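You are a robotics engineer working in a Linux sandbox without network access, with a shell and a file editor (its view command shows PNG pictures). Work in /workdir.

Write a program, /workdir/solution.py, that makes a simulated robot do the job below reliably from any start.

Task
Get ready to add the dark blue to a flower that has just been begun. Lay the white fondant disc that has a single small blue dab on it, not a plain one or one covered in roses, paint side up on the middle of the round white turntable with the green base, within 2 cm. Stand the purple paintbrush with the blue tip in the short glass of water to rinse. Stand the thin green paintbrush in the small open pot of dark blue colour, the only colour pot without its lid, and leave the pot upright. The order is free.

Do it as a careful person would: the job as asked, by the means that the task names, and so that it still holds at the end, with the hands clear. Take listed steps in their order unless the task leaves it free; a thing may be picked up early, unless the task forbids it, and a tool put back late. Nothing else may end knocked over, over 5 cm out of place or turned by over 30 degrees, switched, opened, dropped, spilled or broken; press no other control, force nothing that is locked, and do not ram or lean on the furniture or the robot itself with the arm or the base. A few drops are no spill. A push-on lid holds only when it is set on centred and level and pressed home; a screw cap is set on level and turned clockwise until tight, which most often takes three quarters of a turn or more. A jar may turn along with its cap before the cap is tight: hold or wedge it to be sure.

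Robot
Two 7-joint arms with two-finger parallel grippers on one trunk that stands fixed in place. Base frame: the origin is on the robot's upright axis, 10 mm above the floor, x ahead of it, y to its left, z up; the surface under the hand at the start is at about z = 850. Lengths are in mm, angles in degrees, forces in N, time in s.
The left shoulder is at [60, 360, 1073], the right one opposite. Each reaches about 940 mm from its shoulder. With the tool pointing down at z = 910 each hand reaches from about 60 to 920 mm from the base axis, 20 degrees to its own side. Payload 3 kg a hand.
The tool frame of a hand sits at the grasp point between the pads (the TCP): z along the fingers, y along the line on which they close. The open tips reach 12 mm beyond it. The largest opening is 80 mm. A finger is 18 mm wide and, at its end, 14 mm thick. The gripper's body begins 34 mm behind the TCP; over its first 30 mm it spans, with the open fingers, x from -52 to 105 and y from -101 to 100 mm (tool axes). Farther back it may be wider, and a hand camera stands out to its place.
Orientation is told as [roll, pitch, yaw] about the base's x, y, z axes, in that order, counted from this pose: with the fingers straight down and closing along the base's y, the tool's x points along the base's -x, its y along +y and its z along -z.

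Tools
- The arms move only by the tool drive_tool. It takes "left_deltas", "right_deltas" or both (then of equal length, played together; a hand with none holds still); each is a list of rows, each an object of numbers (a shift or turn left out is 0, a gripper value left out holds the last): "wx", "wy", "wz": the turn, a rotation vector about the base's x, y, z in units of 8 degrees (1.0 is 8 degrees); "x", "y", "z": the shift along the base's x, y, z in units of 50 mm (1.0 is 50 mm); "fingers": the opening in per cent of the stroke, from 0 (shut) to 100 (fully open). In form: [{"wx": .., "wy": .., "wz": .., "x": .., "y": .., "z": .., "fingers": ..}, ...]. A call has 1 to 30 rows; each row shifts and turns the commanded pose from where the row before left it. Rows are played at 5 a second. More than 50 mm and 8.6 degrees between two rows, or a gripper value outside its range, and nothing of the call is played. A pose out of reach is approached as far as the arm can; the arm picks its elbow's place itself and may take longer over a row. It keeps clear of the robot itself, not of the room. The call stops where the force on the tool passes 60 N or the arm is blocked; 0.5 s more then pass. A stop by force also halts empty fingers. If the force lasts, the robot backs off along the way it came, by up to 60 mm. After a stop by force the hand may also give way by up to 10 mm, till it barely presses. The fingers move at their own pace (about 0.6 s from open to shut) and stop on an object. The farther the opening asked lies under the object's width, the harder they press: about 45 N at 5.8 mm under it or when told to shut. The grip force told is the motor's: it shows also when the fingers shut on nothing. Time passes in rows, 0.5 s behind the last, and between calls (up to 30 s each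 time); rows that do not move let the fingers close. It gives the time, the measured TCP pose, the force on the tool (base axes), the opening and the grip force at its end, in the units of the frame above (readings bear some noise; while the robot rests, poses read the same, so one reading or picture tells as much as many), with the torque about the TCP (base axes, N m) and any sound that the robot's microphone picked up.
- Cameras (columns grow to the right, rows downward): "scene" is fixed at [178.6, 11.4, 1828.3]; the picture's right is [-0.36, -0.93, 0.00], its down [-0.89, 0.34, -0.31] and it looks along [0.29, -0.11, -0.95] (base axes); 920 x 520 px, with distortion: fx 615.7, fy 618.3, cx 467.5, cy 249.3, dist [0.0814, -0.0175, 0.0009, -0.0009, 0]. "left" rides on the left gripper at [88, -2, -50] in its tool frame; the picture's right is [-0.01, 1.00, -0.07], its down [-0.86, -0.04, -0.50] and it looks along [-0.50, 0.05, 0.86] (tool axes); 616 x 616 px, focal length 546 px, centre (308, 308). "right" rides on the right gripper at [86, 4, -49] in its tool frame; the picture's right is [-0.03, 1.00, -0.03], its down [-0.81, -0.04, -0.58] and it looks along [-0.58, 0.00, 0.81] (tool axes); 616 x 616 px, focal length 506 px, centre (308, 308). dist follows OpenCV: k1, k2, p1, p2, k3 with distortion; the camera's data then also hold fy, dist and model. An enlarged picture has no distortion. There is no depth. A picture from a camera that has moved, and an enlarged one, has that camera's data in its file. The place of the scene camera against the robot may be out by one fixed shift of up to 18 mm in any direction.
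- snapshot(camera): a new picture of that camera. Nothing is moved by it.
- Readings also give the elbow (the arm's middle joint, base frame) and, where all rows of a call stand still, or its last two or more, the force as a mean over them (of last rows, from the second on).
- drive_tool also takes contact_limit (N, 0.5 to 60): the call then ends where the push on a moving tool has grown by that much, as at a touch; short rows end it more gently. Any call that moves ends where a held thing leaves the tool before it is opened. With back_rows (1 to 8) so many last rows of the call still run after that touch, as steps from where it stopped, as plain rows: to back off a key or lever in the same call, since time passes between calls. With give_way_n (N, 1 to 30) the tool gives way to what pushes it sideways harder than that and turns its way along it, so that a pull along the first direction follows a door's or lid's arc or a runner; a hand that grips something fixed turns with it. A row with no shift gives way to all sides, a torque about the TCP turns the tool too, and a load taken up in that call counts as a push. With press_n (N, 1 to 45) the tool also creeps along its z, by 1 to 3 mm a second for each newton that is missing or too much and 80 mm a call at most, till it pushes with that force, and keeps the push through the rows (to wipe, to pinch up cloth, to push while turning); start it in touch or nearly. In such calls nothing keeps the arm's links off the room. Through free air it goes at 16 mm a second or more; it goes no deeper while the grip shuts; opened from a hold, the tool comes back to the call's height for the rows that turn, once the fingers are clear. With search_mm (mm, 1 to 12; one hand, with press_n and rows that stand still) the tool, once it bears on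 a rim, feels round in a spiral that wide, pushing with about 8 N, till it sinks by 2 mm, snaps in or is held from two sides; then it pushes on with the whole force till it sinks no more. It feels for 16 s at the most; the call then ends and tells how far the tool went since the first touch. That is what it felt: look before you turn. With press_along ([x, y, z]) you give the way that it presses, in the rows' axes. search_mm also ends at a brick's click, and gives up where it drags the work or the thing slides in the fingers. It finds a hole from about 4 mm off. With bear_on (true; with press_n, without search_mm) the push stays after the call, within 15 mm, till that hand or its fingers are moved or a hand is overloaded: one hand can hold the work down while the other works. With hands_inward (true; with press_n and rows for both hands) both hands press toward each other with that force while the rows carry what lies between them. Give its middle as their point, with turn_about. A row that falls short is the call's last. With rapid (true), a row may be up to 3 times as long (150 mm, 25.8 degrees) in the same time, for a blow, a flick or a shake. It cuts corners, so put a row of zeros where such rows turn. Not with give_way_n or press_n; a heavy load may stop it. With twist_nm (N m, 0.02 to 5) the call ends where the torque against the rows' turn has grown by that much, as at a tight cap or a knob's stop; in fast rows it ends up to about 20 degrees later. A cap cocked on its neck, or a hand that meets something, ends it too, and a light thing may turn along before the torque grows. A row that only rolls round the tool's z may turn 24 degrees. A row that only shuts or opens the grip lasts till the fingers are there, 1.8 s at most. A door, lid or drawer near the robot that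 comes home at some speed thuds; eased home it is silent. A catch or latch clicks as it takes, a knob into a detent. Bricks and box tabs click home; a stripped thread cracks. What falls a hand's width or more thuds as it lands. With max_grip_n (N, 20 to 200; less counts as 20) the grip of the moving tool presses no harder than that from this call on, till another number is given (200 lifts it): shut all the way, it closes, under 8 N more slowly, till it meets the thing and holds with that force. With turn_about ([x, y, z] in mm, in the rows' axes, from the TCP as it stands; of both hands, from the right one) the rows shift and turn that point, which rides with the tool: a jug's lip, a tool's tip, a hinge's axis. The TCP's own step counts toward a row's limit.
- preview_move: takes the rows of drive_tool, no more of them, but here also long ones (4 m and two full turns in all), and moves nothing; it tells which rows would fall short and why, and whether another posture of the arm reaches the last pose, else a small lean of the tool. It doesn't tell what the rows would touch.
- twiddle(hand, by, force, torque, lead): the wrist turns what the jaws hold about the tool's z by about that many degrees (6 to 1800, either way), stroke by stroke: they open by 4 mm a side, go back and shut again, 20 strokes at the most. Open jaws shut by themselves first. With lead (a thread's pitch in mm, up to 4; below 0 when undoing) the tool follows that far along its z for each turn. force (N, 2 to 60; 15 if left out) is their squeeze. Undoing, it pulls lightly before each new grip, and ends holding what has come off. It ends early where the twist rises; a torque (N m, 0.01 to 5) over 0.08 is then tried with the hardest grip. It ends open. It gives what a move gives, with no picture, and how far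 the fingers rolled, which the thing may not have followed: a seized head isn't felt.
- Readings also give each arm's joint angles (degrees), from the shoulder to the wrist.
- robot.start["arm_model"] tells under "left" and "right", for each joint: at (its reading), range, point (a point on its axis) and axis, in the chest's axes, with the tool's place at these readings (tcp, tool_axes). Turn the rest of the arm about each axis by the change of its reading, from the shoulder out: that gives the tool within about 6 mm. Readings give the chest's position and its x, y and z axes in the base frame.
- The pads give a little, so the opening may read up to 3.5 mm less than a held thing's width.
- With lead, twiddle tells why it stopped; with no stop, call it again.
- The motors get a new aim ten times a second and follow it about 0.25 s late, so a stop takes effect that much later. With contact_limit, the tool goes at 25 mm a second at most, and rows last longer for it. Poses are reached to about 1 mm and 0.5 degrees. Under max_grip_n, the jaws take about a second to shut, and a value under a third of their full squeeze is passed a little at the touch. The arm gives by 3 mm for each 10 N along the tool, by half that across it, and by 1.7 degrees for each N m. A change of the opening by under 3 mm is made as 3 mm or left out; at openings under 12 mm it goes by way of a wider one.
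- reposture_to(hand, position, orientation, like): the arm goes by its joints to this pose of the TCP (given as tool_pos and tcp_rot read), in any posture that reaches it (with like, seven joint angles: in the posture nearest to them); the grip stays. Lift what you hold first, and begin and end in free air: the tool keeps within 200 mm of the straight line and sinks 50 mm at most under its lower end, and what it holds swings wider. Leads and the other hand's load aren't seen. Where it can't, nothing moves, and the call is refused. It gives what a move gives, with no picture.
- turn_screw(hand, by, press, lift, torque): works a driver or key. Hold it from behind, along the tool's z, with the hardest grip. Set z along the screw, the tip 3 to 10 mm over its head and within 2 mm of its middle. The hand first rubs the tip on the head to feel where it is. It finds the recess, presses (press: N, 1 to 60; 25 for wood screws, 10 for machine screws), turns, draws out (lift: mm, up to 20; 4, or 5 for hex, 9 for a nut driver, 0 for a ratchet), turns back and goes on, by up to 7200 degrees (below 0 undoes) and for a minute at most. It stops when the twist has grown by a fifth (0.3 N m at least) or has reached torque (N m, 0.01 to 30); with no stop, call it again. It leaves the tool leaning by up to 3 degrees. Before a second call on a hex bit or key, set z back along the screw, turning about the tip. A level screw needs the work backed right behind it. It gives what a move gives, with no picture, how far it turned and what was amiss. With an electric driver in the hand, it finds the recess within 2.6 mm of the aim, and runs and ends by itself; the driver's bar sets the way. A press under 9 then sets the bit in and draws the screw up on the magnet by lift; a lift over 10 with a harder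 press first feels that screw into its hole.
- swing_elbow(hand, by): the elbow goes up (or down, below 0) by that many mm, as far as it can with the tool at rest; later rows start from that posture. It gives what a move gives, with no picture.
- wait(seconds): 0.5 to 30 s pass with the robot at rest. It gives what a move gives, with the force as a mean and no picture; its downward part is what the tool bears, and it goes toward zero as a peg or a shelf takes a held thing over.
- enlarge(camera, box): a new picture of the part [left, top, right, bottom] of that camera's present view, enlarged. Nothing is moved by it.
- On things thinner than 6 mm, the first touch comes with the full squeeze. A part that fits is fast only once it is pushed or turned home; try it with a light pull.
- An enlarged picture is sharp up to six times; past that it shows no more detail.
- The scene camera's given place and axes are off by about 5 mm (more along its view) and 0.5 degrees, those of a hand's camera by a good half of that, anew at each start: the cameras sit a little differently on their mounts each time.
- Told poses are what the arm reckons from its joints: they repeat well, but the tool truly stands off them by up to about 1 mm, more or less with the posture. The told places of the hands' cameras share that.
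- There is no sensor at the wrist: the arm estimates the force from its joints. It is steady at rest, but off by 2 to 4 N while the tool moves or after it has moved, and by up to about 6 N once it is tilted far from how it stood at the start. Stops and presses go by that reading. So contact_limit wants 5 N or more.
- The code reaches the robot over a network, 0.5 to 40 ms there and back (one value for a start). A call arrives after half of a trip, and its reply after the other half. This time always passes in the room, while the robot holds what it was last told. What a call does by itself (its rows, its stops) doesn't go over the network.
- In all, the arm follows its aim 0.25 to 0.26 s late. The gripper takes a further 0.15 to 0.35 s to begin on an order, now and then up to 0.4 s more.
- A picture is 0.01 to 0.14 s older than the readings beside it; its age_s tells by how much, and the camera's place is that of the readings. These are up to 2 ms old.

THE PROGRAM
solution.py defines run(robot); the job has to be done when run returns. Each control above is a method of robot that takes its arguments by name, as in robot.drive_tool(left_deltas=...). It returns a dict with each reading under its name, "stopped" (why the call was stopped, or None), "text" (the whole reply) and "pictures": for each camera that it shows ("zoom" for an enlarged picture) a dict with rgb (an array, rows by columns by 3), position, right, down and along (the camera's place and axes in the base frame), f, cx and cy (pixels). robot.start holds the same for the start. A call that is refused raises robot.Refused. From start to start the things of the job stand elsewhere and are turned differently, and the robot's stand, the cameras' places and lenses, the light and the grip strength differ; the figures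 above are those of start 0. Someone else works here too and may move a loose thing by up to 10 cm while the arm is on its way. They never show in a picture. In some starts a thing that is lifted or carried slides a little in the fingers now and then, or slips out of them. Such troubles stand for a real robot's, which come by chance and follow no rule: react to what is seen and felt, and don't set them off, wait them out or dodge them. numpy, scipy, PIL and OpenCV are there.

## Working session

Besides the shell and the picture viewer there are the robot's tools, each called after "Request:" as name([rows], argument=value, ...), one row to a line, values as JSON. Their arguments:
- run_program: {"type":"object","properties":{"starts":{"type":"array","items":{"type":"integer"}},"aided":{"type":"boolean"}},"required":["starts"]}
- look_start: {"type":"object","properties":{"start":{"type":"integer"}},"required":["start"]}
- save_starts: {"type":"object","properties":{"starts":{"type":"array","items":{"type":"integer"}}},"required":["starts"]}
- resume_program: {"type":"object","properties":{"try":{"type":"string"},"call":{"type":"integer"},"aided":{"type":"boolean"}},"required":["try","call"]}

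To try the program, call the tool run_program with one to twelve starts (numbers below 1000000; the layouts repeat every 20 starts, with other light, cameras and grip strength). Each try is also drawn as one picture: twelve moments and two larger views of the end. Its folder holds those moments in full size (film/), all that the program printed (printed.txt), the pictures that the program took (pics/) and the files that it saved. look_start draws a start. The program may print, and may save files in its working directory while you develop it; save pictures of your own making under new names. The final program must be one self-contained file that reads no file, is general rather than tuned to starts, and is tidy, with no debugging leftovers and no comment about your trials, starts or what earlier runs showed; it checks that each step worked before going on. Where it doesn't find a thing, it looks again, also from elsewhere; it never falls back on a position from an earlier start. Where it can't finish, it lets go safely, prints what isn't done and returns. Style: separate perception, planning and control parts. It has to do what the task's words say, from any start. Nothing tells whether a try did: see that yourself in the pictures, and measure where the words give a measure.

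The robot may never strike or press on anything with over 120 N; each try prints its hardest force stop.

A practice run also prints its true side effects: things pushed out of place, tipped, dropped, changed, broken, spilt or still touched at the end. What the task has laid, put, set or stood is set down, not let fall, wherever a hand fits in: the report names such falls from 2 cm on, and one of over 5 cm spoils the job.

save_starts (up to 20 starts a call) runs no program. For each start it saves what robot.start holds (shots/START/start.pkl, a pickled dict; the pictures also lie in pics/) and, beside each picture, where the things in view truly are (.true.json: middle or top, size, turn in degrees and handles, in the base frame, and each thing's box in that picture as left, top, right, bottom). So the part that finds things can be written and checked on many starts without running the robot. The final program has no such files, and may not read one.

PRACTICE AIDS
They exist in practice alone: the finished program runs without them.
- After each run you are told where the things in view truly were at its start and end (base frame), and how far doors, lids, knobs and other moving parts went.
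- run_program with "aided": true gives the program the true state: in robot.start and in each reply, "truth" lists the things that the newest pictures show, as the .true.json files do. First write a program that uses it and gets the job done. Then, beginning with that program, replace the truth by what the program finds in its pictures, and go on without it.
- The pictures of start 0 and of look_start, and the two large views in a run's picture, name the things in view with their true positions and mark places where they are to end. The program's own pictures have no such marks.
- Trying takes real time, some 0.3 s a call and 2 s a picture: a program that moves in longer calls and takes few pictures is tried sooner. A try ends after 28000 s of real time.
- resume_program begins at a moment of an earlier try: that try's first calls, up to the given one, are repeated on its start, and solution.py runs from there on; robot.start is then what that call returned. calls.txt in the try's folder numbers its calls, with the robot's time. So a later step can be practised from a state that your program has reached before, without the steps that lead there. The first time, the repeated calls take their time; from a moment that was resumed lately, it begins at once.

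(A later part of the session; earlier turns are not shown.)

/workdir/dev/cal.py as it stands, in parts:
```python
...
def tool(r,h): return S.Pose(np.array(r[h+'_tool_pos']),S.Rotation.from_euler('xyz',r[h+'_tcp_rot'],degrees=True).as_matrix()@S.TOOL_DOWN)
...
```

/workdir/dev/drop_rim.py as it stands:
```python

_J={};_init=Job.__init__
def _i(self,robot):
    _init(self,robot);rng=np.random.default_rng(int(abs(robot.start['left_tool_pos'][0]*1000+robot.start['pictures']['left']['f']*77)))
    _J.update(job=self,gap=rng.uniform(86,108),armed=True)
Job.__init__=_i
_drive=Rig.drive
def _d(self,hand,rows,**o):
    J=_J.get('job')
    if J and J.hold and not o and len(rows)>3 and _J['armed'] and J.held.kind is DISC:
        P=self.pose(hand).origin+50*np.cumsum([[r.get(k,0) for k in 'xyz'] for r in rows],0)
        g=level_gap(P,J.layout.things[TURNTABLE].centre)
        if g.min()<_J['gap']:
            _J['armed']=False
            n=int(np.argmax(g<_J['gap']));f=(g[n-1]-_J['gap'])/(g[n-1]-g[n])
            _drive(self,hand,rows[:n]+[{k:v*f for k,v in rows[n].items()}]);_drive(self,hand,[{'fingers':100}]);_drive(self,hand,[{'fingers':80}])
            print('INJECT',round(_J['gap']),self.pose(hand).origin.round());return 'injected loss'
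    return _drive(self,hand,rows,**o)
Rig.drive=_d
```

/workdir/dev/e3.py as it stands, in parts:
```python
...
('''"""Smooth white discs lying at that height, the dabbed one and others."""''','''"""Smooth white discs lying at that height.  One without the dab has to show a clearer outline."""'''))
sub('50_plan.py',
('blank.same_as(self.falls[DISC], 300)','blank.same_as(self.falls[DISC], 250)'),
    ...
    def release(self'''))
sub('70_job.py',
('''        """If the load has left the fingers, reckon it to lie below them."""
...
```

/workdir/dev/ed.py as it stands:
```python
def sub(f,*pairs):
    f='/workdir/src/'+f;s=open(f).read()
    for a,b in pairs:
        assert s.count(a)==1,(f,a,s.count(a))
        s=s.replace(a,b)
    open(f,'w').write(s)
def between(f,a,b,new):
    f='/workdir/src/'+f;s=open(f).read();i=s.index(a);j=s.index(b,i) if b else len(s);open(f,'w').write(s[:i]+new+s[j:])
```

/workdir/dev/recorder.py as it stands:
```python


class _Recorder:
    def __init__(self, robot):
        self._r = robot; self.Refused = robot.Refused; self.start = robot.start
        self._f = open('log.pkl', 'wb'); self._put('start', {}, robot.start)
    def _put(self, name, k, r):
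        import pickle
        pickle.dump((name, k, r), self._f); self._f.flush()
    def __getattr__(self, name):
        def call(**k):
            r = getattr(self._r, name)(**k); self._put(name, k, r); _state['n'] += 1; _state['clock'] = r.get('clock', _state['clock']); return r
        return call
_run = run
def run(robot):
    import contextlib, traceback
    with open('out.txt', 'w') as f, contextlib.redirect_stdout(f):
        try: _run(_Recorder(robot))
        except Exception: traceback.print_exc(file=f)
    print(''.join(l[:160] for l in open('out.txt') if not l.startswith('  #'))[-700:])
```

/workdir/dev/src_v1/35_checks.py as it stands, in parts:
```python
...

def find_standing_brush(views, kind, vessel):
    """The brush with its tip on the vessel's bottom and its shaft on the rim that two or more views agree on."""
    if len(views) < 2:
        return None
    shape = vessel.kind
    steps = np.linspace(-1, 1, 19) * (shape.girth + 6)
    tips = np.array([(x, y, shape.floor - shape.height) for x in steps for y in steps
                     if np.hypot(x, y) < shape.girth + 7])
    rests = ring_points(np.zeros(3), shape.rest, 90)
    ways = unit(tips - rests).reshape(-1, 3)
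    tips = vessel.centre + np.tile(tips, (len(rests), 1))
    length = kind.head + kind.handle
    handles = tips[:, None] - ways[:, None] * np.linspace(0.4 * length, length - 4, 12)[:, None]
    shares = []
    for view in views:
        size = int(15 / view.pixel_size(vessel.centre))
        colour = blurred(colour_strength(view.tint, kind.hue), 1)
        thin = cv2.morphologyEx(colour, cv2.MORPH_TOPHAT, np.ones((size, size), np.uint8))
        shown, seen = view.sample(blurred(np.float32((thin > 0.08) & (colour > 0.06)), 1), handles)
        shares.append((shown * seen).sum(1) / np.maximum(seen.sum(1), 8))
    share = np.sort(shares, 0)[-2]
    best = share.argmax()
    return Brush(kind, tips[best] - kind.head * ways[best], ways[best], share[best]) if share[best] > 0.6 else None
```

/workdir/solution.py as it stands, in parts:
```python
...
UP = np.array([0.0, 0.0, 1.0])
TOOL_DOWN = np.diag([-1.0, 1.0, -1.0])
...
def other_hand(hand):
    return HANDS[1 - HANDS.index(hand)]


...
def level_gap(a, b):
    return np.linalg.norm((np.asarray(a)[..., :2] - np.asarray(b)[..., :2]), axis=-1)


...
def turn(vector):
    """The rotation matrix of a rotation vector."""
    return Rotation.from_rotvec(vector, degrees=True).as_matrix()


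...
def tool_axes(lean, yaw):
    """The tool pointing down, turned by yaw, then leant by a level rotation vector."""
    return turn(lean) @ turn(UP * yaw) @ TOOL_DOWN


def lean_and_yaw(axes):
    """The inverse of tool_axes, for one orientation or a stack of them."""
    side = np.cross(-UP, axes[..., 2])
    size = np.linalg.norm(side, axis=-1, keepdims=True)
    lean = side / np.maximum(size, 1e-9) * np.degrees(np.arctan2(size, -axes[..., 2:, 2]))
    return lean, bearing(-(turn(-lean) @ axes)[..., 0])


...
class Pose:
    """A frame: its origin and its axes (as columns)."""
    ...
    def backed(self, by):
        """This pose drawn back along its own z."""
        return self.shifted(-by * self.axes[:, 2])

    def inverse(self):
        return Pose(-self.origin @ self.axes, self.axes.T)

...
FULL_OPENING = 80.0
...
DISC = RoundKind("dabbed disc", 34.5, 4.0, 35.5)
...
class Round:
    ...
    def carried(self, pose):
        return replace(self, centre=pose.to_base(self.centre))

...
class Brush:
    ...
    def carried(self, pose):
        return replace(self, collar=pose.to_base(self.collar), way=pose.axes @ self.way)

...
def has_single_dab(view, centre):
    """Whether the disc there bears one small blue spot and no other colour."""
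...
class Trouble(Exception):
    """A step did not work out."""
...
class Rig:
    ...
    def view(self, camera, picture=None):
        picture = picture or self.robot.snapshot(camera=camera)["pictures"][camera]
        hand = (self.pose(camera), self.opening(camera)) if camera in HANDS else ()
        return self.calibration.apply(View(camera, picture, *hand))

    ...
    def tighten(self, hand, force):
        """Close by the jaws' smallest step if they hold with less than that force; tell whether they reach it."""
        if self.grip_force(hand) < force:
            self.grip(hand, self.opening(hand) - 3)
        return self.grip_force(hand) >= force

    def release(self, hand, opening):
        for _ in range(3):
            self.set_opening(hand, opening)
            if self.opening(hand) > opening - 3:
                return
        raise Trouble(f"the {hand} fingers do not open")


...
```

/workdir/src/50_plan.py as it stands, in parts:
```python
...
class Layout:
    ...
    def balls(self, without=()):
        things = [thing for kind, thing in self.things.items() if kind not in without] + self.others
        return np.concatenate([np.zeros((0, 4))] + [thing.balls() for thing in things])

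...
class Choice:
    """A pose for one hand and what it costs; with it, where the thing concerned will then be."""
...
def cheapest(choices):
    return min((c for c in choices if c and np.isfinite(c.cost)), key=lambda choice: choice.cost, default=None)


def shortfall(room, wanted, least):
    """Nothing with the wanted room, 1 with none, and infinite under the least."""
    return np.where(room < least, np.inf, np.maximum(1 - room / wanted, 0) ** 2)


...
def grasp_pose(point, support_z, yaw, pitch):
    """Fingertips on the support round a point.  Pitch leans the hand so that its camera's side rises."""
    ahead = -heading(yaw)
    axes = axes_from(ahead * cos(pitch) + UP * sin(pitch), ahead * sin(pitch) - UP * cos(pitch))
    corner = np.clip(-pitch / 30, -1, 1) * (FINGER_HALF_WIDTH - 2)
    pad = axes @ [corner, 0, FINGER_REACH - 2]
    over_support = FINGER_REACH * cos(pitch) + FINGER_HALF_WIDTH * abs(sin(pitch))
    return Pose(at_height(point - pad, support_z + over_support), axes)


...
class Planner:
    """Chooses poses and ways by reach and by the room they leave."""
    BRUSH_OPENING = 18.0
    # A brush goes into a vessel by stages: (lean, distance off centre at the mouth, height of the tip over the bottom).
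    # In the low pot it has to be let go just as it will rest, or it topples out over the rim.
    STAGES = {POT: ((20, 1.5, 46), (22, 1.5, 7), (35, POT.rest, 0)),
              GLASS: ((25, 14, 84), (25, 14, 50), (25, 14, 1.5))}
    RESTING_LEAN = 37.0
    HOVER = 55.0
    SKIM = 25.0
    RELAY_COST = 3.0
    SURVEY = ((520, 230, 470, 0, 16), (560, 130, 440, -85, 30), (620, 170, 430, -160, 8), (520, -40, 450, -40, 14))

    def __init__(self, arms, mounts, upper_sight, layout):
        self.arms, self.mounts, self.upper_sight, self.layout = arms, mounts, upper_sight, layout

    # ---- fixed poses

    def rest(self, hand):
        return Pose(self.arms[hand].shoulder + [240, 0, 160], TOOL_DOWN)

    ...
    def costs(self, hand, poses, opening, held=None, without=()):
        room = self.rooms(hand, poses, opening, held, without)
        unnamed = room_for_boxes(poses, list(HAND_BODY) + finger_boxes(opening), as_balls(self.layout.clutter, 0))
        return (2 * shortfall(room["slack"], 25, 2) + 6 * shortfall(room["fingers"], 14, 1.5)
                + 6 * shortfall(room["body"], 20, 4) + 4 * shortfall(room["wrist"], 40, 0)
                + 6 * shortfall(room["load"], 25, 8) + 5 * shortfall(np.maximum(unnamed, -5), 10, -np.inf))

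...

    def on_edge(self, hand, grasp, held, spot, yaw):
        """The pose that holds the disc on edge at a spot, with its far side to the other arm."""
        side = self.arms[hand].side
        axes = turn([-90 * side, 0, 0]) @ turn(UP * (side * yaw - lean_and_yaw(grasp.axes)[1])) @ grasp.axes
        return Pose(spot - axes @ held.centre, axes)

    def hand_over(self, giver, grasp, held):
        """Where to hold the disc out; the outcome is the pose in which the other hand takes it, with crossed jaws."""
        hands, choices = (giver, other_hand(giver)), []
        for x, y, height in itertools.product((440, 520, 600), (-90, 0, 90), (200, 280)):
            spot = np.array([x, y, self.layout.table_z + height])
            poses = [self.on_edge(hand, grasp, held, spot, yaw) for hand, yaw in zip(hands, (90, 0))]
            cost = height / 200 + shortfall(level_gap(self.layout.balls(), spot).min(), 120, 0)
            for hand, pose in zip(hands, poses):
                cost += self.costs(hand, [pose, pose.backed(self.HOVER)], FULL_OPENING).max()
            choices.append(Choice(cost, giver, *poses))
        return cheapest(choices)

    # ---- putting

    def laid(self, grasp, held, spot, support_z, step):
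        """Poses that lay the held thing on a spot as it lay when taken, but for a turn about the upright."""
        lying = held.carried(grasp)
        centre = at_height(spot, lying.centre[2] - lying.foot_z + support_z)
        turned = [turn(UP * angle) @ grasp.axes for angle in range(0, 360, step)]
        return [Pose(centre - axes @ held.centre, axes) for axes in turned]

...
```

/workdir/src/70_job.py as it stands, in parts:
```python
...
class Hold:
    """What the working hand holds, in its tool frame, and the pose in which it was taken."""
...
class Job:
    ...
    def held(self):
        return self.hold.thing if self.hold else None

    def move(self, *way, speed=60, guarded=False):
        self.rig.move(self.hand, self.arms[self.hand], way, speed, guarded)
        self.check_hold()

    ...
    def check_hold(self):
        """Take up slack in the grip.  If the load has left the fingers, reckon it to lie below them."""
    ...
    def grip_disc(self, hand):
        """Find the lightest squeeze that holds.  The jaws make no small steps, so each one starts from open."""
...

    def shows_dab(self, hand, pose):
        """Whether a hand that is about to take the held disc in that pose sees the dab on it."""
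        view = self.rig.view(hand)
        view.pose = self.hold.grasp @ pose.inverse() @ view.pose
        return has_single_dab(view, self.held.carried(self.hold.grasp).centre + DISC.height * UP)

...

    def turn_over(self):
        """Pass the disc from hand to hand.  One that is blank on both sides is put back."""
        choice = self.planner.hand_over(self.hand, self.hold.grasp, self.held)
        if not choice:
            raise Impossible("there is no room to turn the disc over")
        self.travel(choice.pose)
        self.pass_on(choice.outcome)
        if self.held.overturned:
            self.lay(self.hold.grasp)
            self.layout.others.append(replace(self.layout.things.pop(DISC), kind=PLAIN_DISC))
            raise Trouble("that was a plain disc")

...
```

```bash
cd /workdir/dev; cat > e4.py <<'E'
from ed import *
sub('50_plan.py',('np.clip(-pitch / 30, -1, 1)','np.clip(-pitch / 15, -1, 1)'),
('''    RELAY_COST = 3.0
''','''    RELAY_COST = 3.0
    HAND_OVER_DEPTH = 3.0   # where the disc's painted face lies along the tool of the hand that takes it over
'''))
between('50_plan.py','    def on_edge','    # ---- putting','''    def hand_over(self, giver, grasp, held):
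        """Where to hold the disc out on edge.  The outcome is where the other hand takes it, with crossed jaws."""
        side = self.arms[giver].side
        giving = turn([-90 * side, 0, 0]) @ turn(UP * (90 * side - lean_and_yaw(grasp.axes)[1])) @ grasp.axes
        taking = tool_axes([90 * side, 0, 0], 0)
        choices = []
        for x, y, height in itertools.product((440, 520, 600), (-90, 0, 90), (200, 280)):
            spot = np.array([x, y, self.layout.table_z + height])
            poses = (Pose(spot - giving @ held.centre, giving),
                     Pose(spot, taking).backed(DISC.height + self.HAND_OVER_DEPTH))
            cost = height / 200 + shortfall(level_gap(self.layout.balls(), spot).min(), 120, 0)
            for hand, pose in zip((giver, other_hand(giver)), poses):
                cost += self.costs(hand, [pose, pose.backed(self.HOVER)], FULL_OPENING).max()
            choices.append(Choice(cost, giver, *poses))
        return cheapest(choices)

''')
sub('35_checks.py',('''def find_standing_brush(''','''def shows_dab_ahead(view, depth):
    """Whether a disc that faces the hand, that far along its tool, bears the dab."""
    view.pose = Pose(depth * UP, TOOL_DOWN) @ view.tool.inverse() @ view.pose
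    return has_single_dab(view, np.zeros(3))


def find_standing_brush('''))
between('70_job.py','    def shows_dab','    def turn_over','''    def take_over(self, taker, pose):
        self.rig.move(taker, self.arms[taker], [pose], speed=25, guarded=True)
        self.grip_disc(taker)
        if not self.rig.tighten(taker, 3):
            raise Trouble(f"the {taker} hand has no firm hold of the disc")
        lying = replace(self.held.carried(self.hold.grasp), overturned=False)
        grasp = grasp_pose(lying.centre, lying.foot_z, 0, 0)
        self.hand, self.hold = taker, Hold(grasp, lying.carried(grasp.inverse()), deliverable=True)

    def pass_on(self, pose):
        """Let the other hand take the disc if it sees the dab.  The hand that is left empty goes to rest."""
        taker = other_hand(self.hand)
        try:
            self.rig.release(taker, FULL_OPENING)
            self.rig.move(taker, self.arms[taker], [pose.backed(Planner.HOVER)], speed=220)
            self.check_hold()
            if shows_dab_ahead(self.rig.view(taker), Planner.HOVER + Planner.HAND_OVER_DEPTH):
                self.take_over(taker, pose)
        finally:
            empty = other_hand(self.hand)
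            self.rig.release(empty, FULL_OPENING)
            self.rig.tighten(self.hand, 1.5)
            way = [self.rig.pose(empty).backed(Planner.HOVER), self.planner.rest(empty)]
            self.rig.move(empty, self.arms[empty], way, speed=180)
        self.check_hold()

''')
E
python e4.py; sed -i "s/^find_standing_brush = .*/&\nshows_dab_ahead = _traced('shows_dab', shows_dab_ahead)/" tracer.py; cd ..; cat src/*.py dev/drop_rim.py dev/tracer.py dev/recorder.py > solution.py; python -c "import ast;ast.parse(open('solution.py').read())"; awk 'length>120' src/*.py
```

```text
(no output)
```

Request:
run_program(starts=[7,8,11,14,15,16,17,18,19,5], aided=true)

```text
start 7: the program ran to its end; ended at 340 s after 189 calls; force stops 0; side effects: none; picture: runs/041_start7/film.png
truly, at the start (base frame, mm): part-painted topper middle [498.0, 47.0, 863.0], turned 6.0 degrees; turntable top top [464.0, -348.0, 911.0], turned -93.0 degrees; purple paintbrush middle [664.0, -155.0, 865.0], turned -59.0 degrees; water glass middle [630.0, -362.0, 901.0], turned -179.0 degrees; green liner brush middle [488.0, 178.0, 865.0], turned -93.0 degrees; gel colour pot middle [482.0, -51.0, 879.0], turned 157.0 degrees; turntable plate middle [464.0, -348.0, 906.0], turned to -0.0 degrees (shut 0.0, open 360.0); icing turntable middle [464.0, -348.0, 880.0], turned -93.0 degrees; orange wash brush middle [626.0, -456.0, 865.0], turned 176.0 degrees; pink dusting brush middle [630.0, -502.0, 865.0], turned 172.0 degrees; gold dust pan middle [728.0, -322.0, 867.0], turned -77.0 degrees; plain topper middle [707.0, -121.0, 863.0], turned -106.0 degrees; purple lid middle [837.0, -299.0, 895.0], turned -81.0 degrees; red lid middle [856.0, -358.0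, 895.0], turned -102.0 degrees; gel colour pot middle [837.0, -299.0, 879.0], turned -81.0 degrees; yellow lid middle [852.0, -242.0, 895.0], turned -86.0 degrees
truly, at the end (base frame, mm): part-painted topper middle [464.0, -347.0, 913.0], turned -104.0 degrees; turntable top top [464.0, -348.0, 911.0], turned -93.0 degrees; purple paintbrush middle [640.0, -378.0, 930.0], turned 117.0 degrees; water glass middle [630.0, -362.0, 901.0], turned -179.0 degrees; green liner brush middle [480.0, -77.0, 925.0], turned 75.0 degrees; gel colour pot middle [483.0, -49.0, 879.0], turned 155.0 degrees; turntable plate middle [464.0, -348.0, 906.0], turned to 0.0 degrees (shut 0.0, open 360.0); icing turntable middle [464.0, -348.0, 880.0], turned -93.0 degrees
truly, parts that move: turntable plate turns from 0 (shut) to 360 (open) degrees: -0 at the start, -0 to 0.1 on the way, 0 at the end
INJECT 88 [ 525. -282.  947.]
dabbed disc: injected loss
dabbed disc: the dabbed disc has to be taken in another way
Done: dabbed disc to turntable
Done: purple brush to water glass
Done: green brush to open colour pot

start 8: the program ran to its end; ended at 361 s after 196 calls; force stops 0; side effects: none; picture: runs/041_start8/film.png
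truly, at the start (base frame, mm): part-painted topper middle [558.0, -5.0, 854.0], turned -5.0 degrees; turntable top top [493.0, -314.0, 902.0], turned -93.0 degrees; purple paintbrush middle [694.0, -123.0, 856.0], turned -60.0 degrees; water glass middle [429.0, -78.0, 892.0], turned 5.0 degrees; green liner brush middle [521.0, 212.0, 856.0], turned -93.0 degrees; gel colour pot middle [365.0, -166.0, 870.0], turned 76.0 degrees; turntable plate middle [493.0, -314.0, 896.0], turned to -0.0 degrees (shut 0.0, open 360.0); icing turntable middle [493.0, -314.0, 871.0], turned -93.0 degrees; orange wash brush middle [654.0, -424.0, 856.0], turned 176.0 degrees; pink dusting brush middle [657.0, -470.0, 856.0], turned 172.0 degrees; gold dust pan middle [783.0, -309.0, 858.0], turned -51.0 degrees; purple lid middle [865.0, -268.0, 886.0], turned -82.0 degrees; plain topper middle [735.0, -94.0, 854.0], turned -63.0 degrees
truly, at the end (base frame, mm): part-painted topper middle [496.0, -313.0, 904.0], turned -166.0 degrees; turntable top top [493.0, -314.0, 902.0], turned -93.0 degrees; purple paintbrush middle [447.0, -84.0, 921.0], turned 170.0 degrees; water glass middle [429.0, -78.0, 892.0], turned 5.0 degrees; green liner brush middle [338.0, -168.0, 916.0], turned 22.0 degrees; gel colour pot middle [366.0, -165.0, 870.0], turned 78.0 degrees; turntable plate middle [493.0, -314.0, 896.0], turned to -0.2 degrees (shut 0.0, open 360.0); icing turntable middle [493.0, -314.0, 871.0], turned -93.0 degrees
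truly, parts that move: turntable plate turns from 0 (shut) to 360 (open) degrees: -0 at the start, -0.2 to -0 on the way, -0.2 at the end
dabbed disc: the dabbed disc is not under the hand
INJECT 96 [ 533. -226.  939.]
dabbed disc: injected loss
dabbed disc: the dabbed disc has to be taken in another way
Done: dabbed disc to turntable
Done: purple brush to water glass
Done: green brush to open colour pot

start 11: the program ran to its end; ended at 339 s after 185 calls; force stops 0; side effects: none; picture: runs/041_start11/film.png
truly, at the start (base frame, mm): part-painted topper middle [632.0, -49.0, 853.0], turned -100.0 degrees; turntable top top [453.0, -350.0, 901.0], turned -93.0 degrees; purple paintbrush middle [654.0, -158.0, 855.0], turned -60.0 degrees; water glass middle [491.0, 36.0, 891.0], turned 151.0 degrees; green liner brush middle [481.0, 176.0, 855.0], turned -93.0 degrees; gel colour pot middle [570.0, -152.0, 869.0], turned 122.0 degrees; turntable plate middle [453.0, -350.0, 896.0], turned to 0.0 degrees (shut 0.0, open 360.0); orange wash brush middle [614.0, -459.0, 855.0], turned 176.0 degrees; pink dusting brush middle [618.0, -505.0, 855.0], turned 172.0 degrees; gold dust pan middle [763.0, -369.0, 858.0], turned -122.0 degrees; purple lid middle [826.0, -304.0, 885.0], turned -82.0 degrees; red lid middle [845.0, -363.0, 885.0], turned -103.0 degrees; gel colour pot middle [826.0, -304.0, 869.0], turned -82.0 degrees; cupcake middle [561.0, -691.0, 882.0]; gel colour pot middle [845.0, -363.0, 869.0], turned -103.0 degrees; yellow lid middle [842.0, -247.0, 885.0], turned -86.0 degrees
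truly, at the end (base frame, mm): part-painted topper middle [454.0, -350.0, 903.0], turned -72.0 degrees; turntable top top [453.0, -350.0, 901.0], turned -93.0 degrees; purple paintbrush middle [509.0, 29.0, 921.0], turned 163.0 degrees; water glass middle [491.0, 36.0, 891.0], turned 151.0 degrees; green liner brush middle [552.0, -171.0, 916.0], turned 29.0 degrees; gel colour pot middle [572.0, -151.0, 869.0], turned 120.0 degrees; turntable plate middle [453.0, -350.0, 896.0], turned to -0.3 degrees (shut 0.0, open 360.0); icing turntable middle [453.0, -350.0, 870.0], turned -93.0 degrees
truly, parts that move: turntable plate turns from 0 (shut) to 360 (open) degrees: 0 at the start, -0.3 to 0 on the way, -0.3 at the end
INJECT 94 [ 545. -322.  938.]
dabbed disc: injected loss
dabbed disc: the dabbed disc has to be taken in another way
Done: dabbed disc to turntable
Done: purple brush to water glass
Done: green brush to open colour pot

start 14: the program ran to its end; ended at 298 s after 181 calls; force stops 0; side effects: none; picture: runs/041_start14/film.png
truly, at the start (base frame, mm): part-painted topper middle [582.0, 38.0, 859.0], turned -112.0 degrees; turntable top top [497.0, -310.0, 907.0], turned -92.0 degrees; purple paintbrush middle [696.0, -116.0, 861.0], turned -59.0 degrees; water glass middle [571.0, -116.0, 897.0], turned 25.0 degrees; green liner brush middle [519.0, 216.0, 861.0], turned -92.0 degrees; gel colour pot middle [410.0, -182.0, 875.0], turned 68.0 degrees; turntable plate middle [497.0, -310.0, 901.0], turned to 0.0 degrees (shut 0.0, open 360.0); fondant lump middle [677.0, 324.0, 868.0]; orange wash brush middle [659.0, -418.0, 861.0], turned 177.0 degrees; paint palette middle [786.0, 94.0, 864.0], turned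 -93.0 degrees; cocktail stick middle [793.0, 274.0, 862.0], turned -60.0 degrees; cocktail stick middle [786.0, 287.0, 862.0], turned -61.0 degrees; cocktail stick middle [800.0, 261.0, 862.0], turned -62.0 degrees; pink dusting brush middle [663.0, -464.0, 861.0], turned 173.0 degrees; cocktail stick middle [808.0, 247.0, 862.0], turned -60.0 degrees; stick dish middle [797.0, 268.0, 861.0], turned -151.0 degrees
truly, at the end (base frame, mm): part-painted topper middle [499.0, -307.0, 909.0], turned -40.0 degrees; turntable top top [497.0, -310.0, 907.0], turned -92.0 degrees; purple paintbrush middle [584.0, -129.0, 927.0], turned 144.0 degrees; water glass middle [571.0, -116.0, 897.0], turned 25.0 degrees; green liner brush middle [398.0, -205.0, 921.0], turned 49.0 degrees; gel colour pot middle [411.0, -180.0, 875.0], turned 67.0 degrees; turntable plate middle [497.0, -310.0, 901.0], turned to 0.2 degrees (shut 0.0, open 360.0); icing turntable middle [497.0, -310.0, 876.0], turned -92.0 degrees
truly, parts that move: turntable plate turns from 0 (shut) to 360 (open) degrees: 0 at the start, 0 to 0.3 on the way, 0.2 at the end
dabbed disc: the fingers did not close on the disc
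INJECT 107 [ 585. -248.  982.]
dabbed disc: injected loss
Done: dabbed disc to turntable
Done: purple brush to water glass
Done: green brush to open colour pot

start 15: the program ran to its end; ended at 305 s after 168 calls; force stops 0; side effects: none; picture: runs/041_start15/film.png
truly, at the start (base frame, mm): part-painted topper middle [582.0, 219.0, 854.0], turned 78.0 degrees; turntable top top [539.0, -230.0, 902.0], turned -86.0 degrees; purple paintbrush middle [715.0, -16.0, 855.0], turned -53.0 degrees; water glass middle [426.0, 110.0, 892.0], turned -121.0 degrees; green liner brush middle [501.0, 294.0, 855.0], turned -86.0 degrees; gel colour pot middle [462.0, 15.0, 870.0], turned 123.0 degrees; turntable plate middle [539.0, -230.0, 896.0], turned to -0.0 degrees (shut 0.0, open 360.0); orange wash brush middle [713.0, -319.0, 855.0], turned -177.0 degrees; gold dust pan middle [794.0, -176.0, 858.0], turned -86.0 degrees; pink dusting brush middle [722.0, -365.0, 855.0], turned 179.0 degrees; plain topper middle [740.0, 25.0, 854.0], turned -120.0 degrees; purple lid middle [903.0, -139.0, 885.0], turned -75.0 degrees; gel colour pot middle [903.0, -139.0, 870.0], turned -75.0 degrees; red lid middle [929.0, -195.0, 885.0], turned -96.0 degrees; yellow lid middle [912.0, -80.0, 885.0], turned -79.0 degrees; gel colour pot middle [929.0, -195.0, 870.0], turned -96.0 degrees
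truly, at the end (base frame, mm): part-painted topper middle [540.0, -231.0, 904.0], turned 112.0 degrees; turntable top top [539.0, -230.0, 902.0], turned -86.0 degrees; purple paintbrush middle [419.0, 127.0, 921.0], turned -56.0 degrees; water glass middle [427.0, 110.0, 892.0], turned -121.0 degrees; green liner brush middle [447.0, -6.0, 916.0], turned 72.0 degrees; gel colour pot middle [464.0, 18.0, 870.0], turned 125.0 degrees; turntable plate middle [539.0, -230.0, 896.0], turned to 0.4 degrees (shut 0.0, open 360.0)
truly, parts that move: turntable plate turns from 0 (shut) to 360 (open) degrees: -0 at the start, -0.1 to 0.4 on the way, 0.4 at the end
INJECT 96 [ 552. -135.  939.]
dabbed disc: injected loss
Done: dabbed disc to turntable
Done: purple brush to water glass
Done: green brush to open colour pot

start 16: the program ran to its end; ended at 476 s after 273 calls; force stops 0; side effects: none; picture: runs/041_start16/film.png
truly, at the start (base frame, mm): part-painted topper middle [623.0, 94.0, 869.0], turned -36.0 degrees; turntable top top [554.0, -265.0, 916.0], turned -86.0 degrees; purple paintbrush middle [731.0, -51.0, 870.0], turned -53.0 degrees; water glass middle [496.0, 125.0, 906.0], turned 78.0 degrees; green liner brush middle [519.0, 260.0, 870.0], turned -86.0 degrees; gel colour pot middle [416.0, -126.0, 884.0], turned 63.0 degrees; turntable plate middle [554.0, -265.0, 911.0], turned to -0.0 degrees (shut 0.0, open 360.0); fondant lump middle [664.0, 385.0, 877.0]; paint palette middle [781.0, 159.0, 874.0], turned -55.0 degrees; orange wash brush middle [726.0, -355.0, 870.0], turned -177.0 degrees
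truly, at the end (base frame, mm): part-painted topper middle [555.0, -265.0, 919.0], turned 107.0 degrees; turntable top top [554.0, -265.0, 916.0], turned -87.0 degrees; purple paintbrush middle [512.0, 126.0, 934.0], turned 154.0 degrees; water glass middle [496.0, 125.0, 906.0], turned 78.0 degrees; green liner brush middle [405.0, -148.0, 930.0], turned 55.0 degrees; gel colour pot middle [418.0, -123.0, 884.0], turned 63.0 degrees; turntable plate middle [554.0, -265.0, 911.0], turned to -0.5 degrees (shut 0.0, open 360.0); icing turntable middle [554.0, -265.0, 885.0], turned -86.0 degrees
truly, parts that move: turntable plate turns from 0 (shut) to 360 (open) degrees: -0 at the start, -0.5 to -0 on the way, -0.5 at the end
INJECT 88 [ 570. -178.  952.]
dabbed disc: injected loss
dabbed disc: stopped in row 7 (left hand): the held thing left the tool; the commanded pose is now the measured one
dabbed disc: the fingers did not close on the disc
dabbed disc: the fingers did not close on the disc
dabbed disc: the dabbed disc has to be taken in another way
Done: dabbed disc to turntable
Done: purple brush to water glass
Done: green brush to open colour pot

start 17: the program ran to its end; ended at 361 s after 186 calls; force stops 0; side effects: none; picture: runs/041_start17/film.png
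truly, at the start (base frame, mm): part-painted topper middle [551.0, 231.0, 853.0], turned -173.0 degrees; turntable top top [534.0, -208.0, 901.0], turned -84.0 degrees; purple paintbrush middle [705.0, 12.0, 855.0], turned -51.0 degrees; water glass middle [706.0, -124.0, 891.0], turned -5.0 degrees; green liner brush middle [483.0, 316.0, 855.0], turned -84.0 degrees; gel colour pot middle [328.0, 190.0, 869.0], turned 48.0 degrees; turntable plate middle [534.0, -208.0, 895.0], turned to 0.0 degrees (shut 0.0, open 360.0); orange wash brush middle [710.0, -292.0, 855.0], turned -175.0 degrees; pink dusting brush middle [720.0, -337.0, 855.0], turned -179.0 degrees; gold dust pan middle [803.0, -124.0, 857.0], turned -121.0 degrees; purple lid middle [896.0, -107.0, 885.0], turned -73.0 degrees; red lid middle [923.0, -162.0, 885.0], turned -94.0 degrees; gel colour pot middle [896.0, -107.0, 869.0], turned -73.0 degrees; gel colour pot middle [923.0, -162.0, 869.0], turned -94.0 degrees; yellow lid middle [903.0, -48.0, 885.0], turned -77.0 degrees; plain topper middle [736.0, 52.0, 853.0], turned -84.0 degrees
truly, at the end (base frame, mm): part-painted topper middle [533.0, -208.0, 903.0], turned 11.0 degrees; turntable top top [534.0, -208.0, 901.0], turned -84.0 degrees; purple paintbrush middle [709.0, -143.0, 920.0], turned 108.0 degrees; water glass middle [706.0, -124.0, 891.0], turned -5.0 degrees; green liner brush middle [304.0, 201.0, 916.0], turned -16.0 degrees; gel colour pot middle [331.0, 190.0, 869.0], turned 50.0 degrees; turntable plate middle [534.0, -208.0, 895.0], turned to -0.0 degrees (shut 0.0, open 360.0)
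truly, parts that move: turntable plate turns from 0 (shut) to 360 (open) degrees: 0 at the start, 0 to 0 on the way, -0 at the end
INJECT 93 [ 538. -115.  938.]
dabbed disc: injected loss
Done: dabbed disc to turntable
Done: purple brush to water glass
Done: green brush to open colour pot

start 18: the program ran to its end; ended at 545 s after 275 calls; force stops 0; side effects: topper tipped; picture: runs/041_start18/film.png
truly, at the start (base frame, mm): part-painted topper middle [549.0, 3.0, 871.0], turned -178.0 degrees; turntable top top [461.0, -290.0, 918.0], turned -94.0 degrees; purple paintbrush middle [665.0, -102.0, 872.0], turned -60.0 degrees; water glass middle [644.0, -293.0, 908.0], turned -118.0 degrees; green liner brush middle [496.0, 234.0, 872.0], turned -94.0 degrees; gel colour pot middle [347.0, -182.0, 886.0], turned 161.0 degrees; turntable plate middle [461.0, -290.0, 913.0], turned to -0.0 degrees (shut 0.0, open 360.0); icing turntable middle [461.0, -290.0, 887.0], turned -94.0 degrees; orange wash brush middle [621.0, -403.0, 872.0], turned 175.0 degrees; pink dusting brush middle [623.0, -448.0, 872.0], turned 171.0 degrees; paint palette middle [754.0, 101.0, 876.0], turned -61.0 degrees; plain topper middle [703.0, -63.0, 871.0], turned -84.0 degrees
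truly, at the end (base frame, mm): part-painted topper middle [500.0, -211.0, 901.0], turned 171.0 degrees; turntable top top [461.0, -290.0, 918.0], turned -94.0 degrees; purple paintbrush middle [653.0, -276.0, 938.0], turned -126.0 degrees; water glass middle [644.0, -293.0, 908.0], turned -118.0 degrees; green liner brush middle [332.0, -202.0, 933.0], turned 67.0 degrees; gel colour pot middle [348.0, -179.0, 886.0], turned 163.0 degrees; turntable plate middle [461.0, -290.0, 913.0], turned to -0.2 degrees (shut 0.0, open 360.0); icing turntable middle [461.0, -290.0, 887.0], turned -94.0 degrees
truly, parts that move: turntable plate turns from 0 (shut) to 360 (open) degrees: -0 at the start, -0.2 to -0 on the way, -0.2 at the end
INJECT 103 [ 491. -192.  956.]
dabbed disc: injected loss
dabbed disc: the dabbed disc is nowhere to be seen
dabbed disc: the dabbed disc is nowhere to be seen
Not done: dabbed disc to turntable
Done: purple brush to water glass
Done: green brush to open colour pot

start 19: the program ran to its end; ended at 401 s after 228 calls; force stops 0; side effects: none; picture: runs/041_start19/film.png
truly, at the start (base frame, mm): part-painted topper middle [568.0, -171.0, 854.0], turned 113.0 degrees; turntable top top [494.0, -333.0, 901.0], turned -93.0 degrees; purple paintbrush middle [696.0, -143.0, 855.0], turned -60.0 degrees; water glass middle [685.0, -386.0, 891.0], turned -80.0 degrees; green liner brush middle [524.0, 192.0, 855.0], turned -93.0 degrees; gel colour pot middle [562.0, 6.0, 869.0], turned 158.0 degrees; turntable plate middle [494.0, -333.0, 896.0], turned to -0.0 degrees (shut 0.0, open 360.0)
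truly, at the end (base frame, mm): part-painted topper middle [493.0, -333.0, 904.0], turned -164.0 degrees; turntable top top [494.0, -333.0, 901.0], turned -93.0 degrees; purple paintbrush middle [695.0, -402.0, 921.0], turned 113.0 degrees; water glass middle [685.0, -386.0, 891.0], turned -80.0 degrees; green liner brush middle [560.0, -21.0, 916.0], turned 76.0 degrees; gel colour pot middle [563.0, 7.0, 869.0], turned 156.0 degrees; turntable plate middle [494.0, -333.0, 896.0], turned to -0.2 degrees (shut 0.0, open 360.0); icing turntable middle [494.0, -333.0, 870.0], turned -93.0 degrees
truly, parts that move: turntable plate turns from 0 (shut) to 360 (open) degrees: -0 at the start, -0.2 to -0 on the way, -0.2 at the end
dabbed disc: the dabbed disc is not under the hand
INJECT 99 [ 562. -258.  938.]
dabbed disc: injected loss
dabbed disc: the fingers did not close on the disc
dabbed disc: the dabbed disc has to be taken in another way
Done: dabbed disc to turntable
Done: purple brush to water glass
Done: green brush to open colour pot

start 5: the program ran to its end; ended at 442 s after 260 calls; force stops 0; side effects: none; picture: runs/041_start5/film.png
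truly, at the start (base frame, mm): part-painted topper middle [590.0, 62.0, 864.0], turned 27.0 degrees; turntable top top [530.0, -270.0, 912.0], turned -91.0 degrees; purple paintbrush middle [723.0, -71.0, 866.0], turned -57.0 degrees; water glass middle [555.0, -141.0, 902.0], turned -53.0 degrees; green liner brush middle [535.0, 256.0, 866.0], turned -91.0 degrees; gel colour pot middle [382.0, 248.0, 880.0], turned 131.0 degrees; turntable plate middle [530.0, -270.0, 907.0], turned to -0.0 degrees (shut 0.0, open 360.0); icing turntable middle [530.0, -270.0, 881.0], turned -91.0 degrees; orange wash brush middle [696.0, -373.0, 866.0], turned 178.0 degrees; gold dust pan middle [786.0, -215.0, 869.0], turned -69.0 degrees; pink dusting brush middle [701.0, -419.0, 866.0], turned 174.0 degrees; fondant lump middle [690.0, 369.0, 873.0]
truly, at the end (base frame, mm): part-painted topper middle [531.0, -273.0, 914.0], turned -132.0 degrees; turntable top top [531.0, -270.0, 912.0], turned -91.0 degrees; purple paintbrush middle [558.0, -122.0, 932.0], turned -93.0 degrees; water glass middle [555.0, -141.0, 902.0], turned -53.0 degrees; green liner brush middle [357.0, 249.0, 927.0], turned 6.0 degrees; gel colour pot middle [384.0, 248.0, 880.0], turned 132.0 degrees; turntable plate middle [531.0, -270.0, 907.0], turned to -0.5 degrees (shut 0.0, open 360.0); icing turntable middle [531.0, -270.0, 881.0], turned -91.0 degrees
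truly, parts that move: turntable plate turns from 0 (shut) to 360 (open) degrees: -0 at the start, -0.6 to -0 on the way, -0.5 at the end
INJECT 95 [ 480. -191.  950.]
dabbed disc: injected loss
dabbed disc: the fingers did not close on the disc
dabbed disc: the dabbed disc has left the fingers
dabbed disc: the fingers did not close on the disc
Done: dabbed disc to turntable
Done: purple brush to water glass
Done: green brush to open colour pot
```

```bash
cd /workdir && cat dev/build.sh && sh dev/build.sh && cp solution.py dev/final_v2.py && wc -l solution.py && awk 'length>120' solution.py | wc -l && python -m pyflakes solution.py; grep -n -i -E "truth|debug|trace|open\(|pickle|imwrite|start [0-9]|trial" solution.py
```

```text
cd /workdir; cat src/*.py > solution.py; [ "$1" = log ] && cat dev/tracer.py dev/recorder.py >> solution.py; python3 -c "import ast;ast.parse(open('/workdir/solution.py').read())"; wc -l solution.py
1916 solution.py
1916 solution.py
0
521:    def trace(circles):
530:    columns = np.clip(np.rint((trace(circles) - radii[0]) / step).astype(int), 0, len(radii) - 1)
533:    near = response * (np.abs(radii - trace(circle)[:, None]) < tolerance)
535:    circle = optimize.least_squares(lambda c: np.r_[(trace(c) - edge)[clear], 2 * (c[2] - kind.radius)], circle).x
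736:class Trace:
776:    def trace(self, reach):
783:        return Trace(collar, None if root is None else root - collar)
1699:        trace = self.trace_in_hand(brush, 20)
1700:        return brush.shifted(trace.slide * brush.way), trace.ferrule
1702:    def trace_in_hand(self, held, reach):
1703:        trace = BrushStrip(self.own_view(past_load=False), held.carried(self.pose)).trace(reach)
1704:        if not trace:
1706:        return trace
1710:        trace = self.trace_in_hand(self.held, 20)
1711:        if trace.ferrule and self.hold.ferrule and abs(trace.ferrule - self.hold.ferrule) > 1.8:
1713:        self.hold.thing = self.held.shifted(trace.slide * self.held.way)
1718:            self.hold.thing = self.held.shifted(self.trace_in_hand(self.held, 5).slide * self.held.way)
python3.13: No module named pyflakes
```

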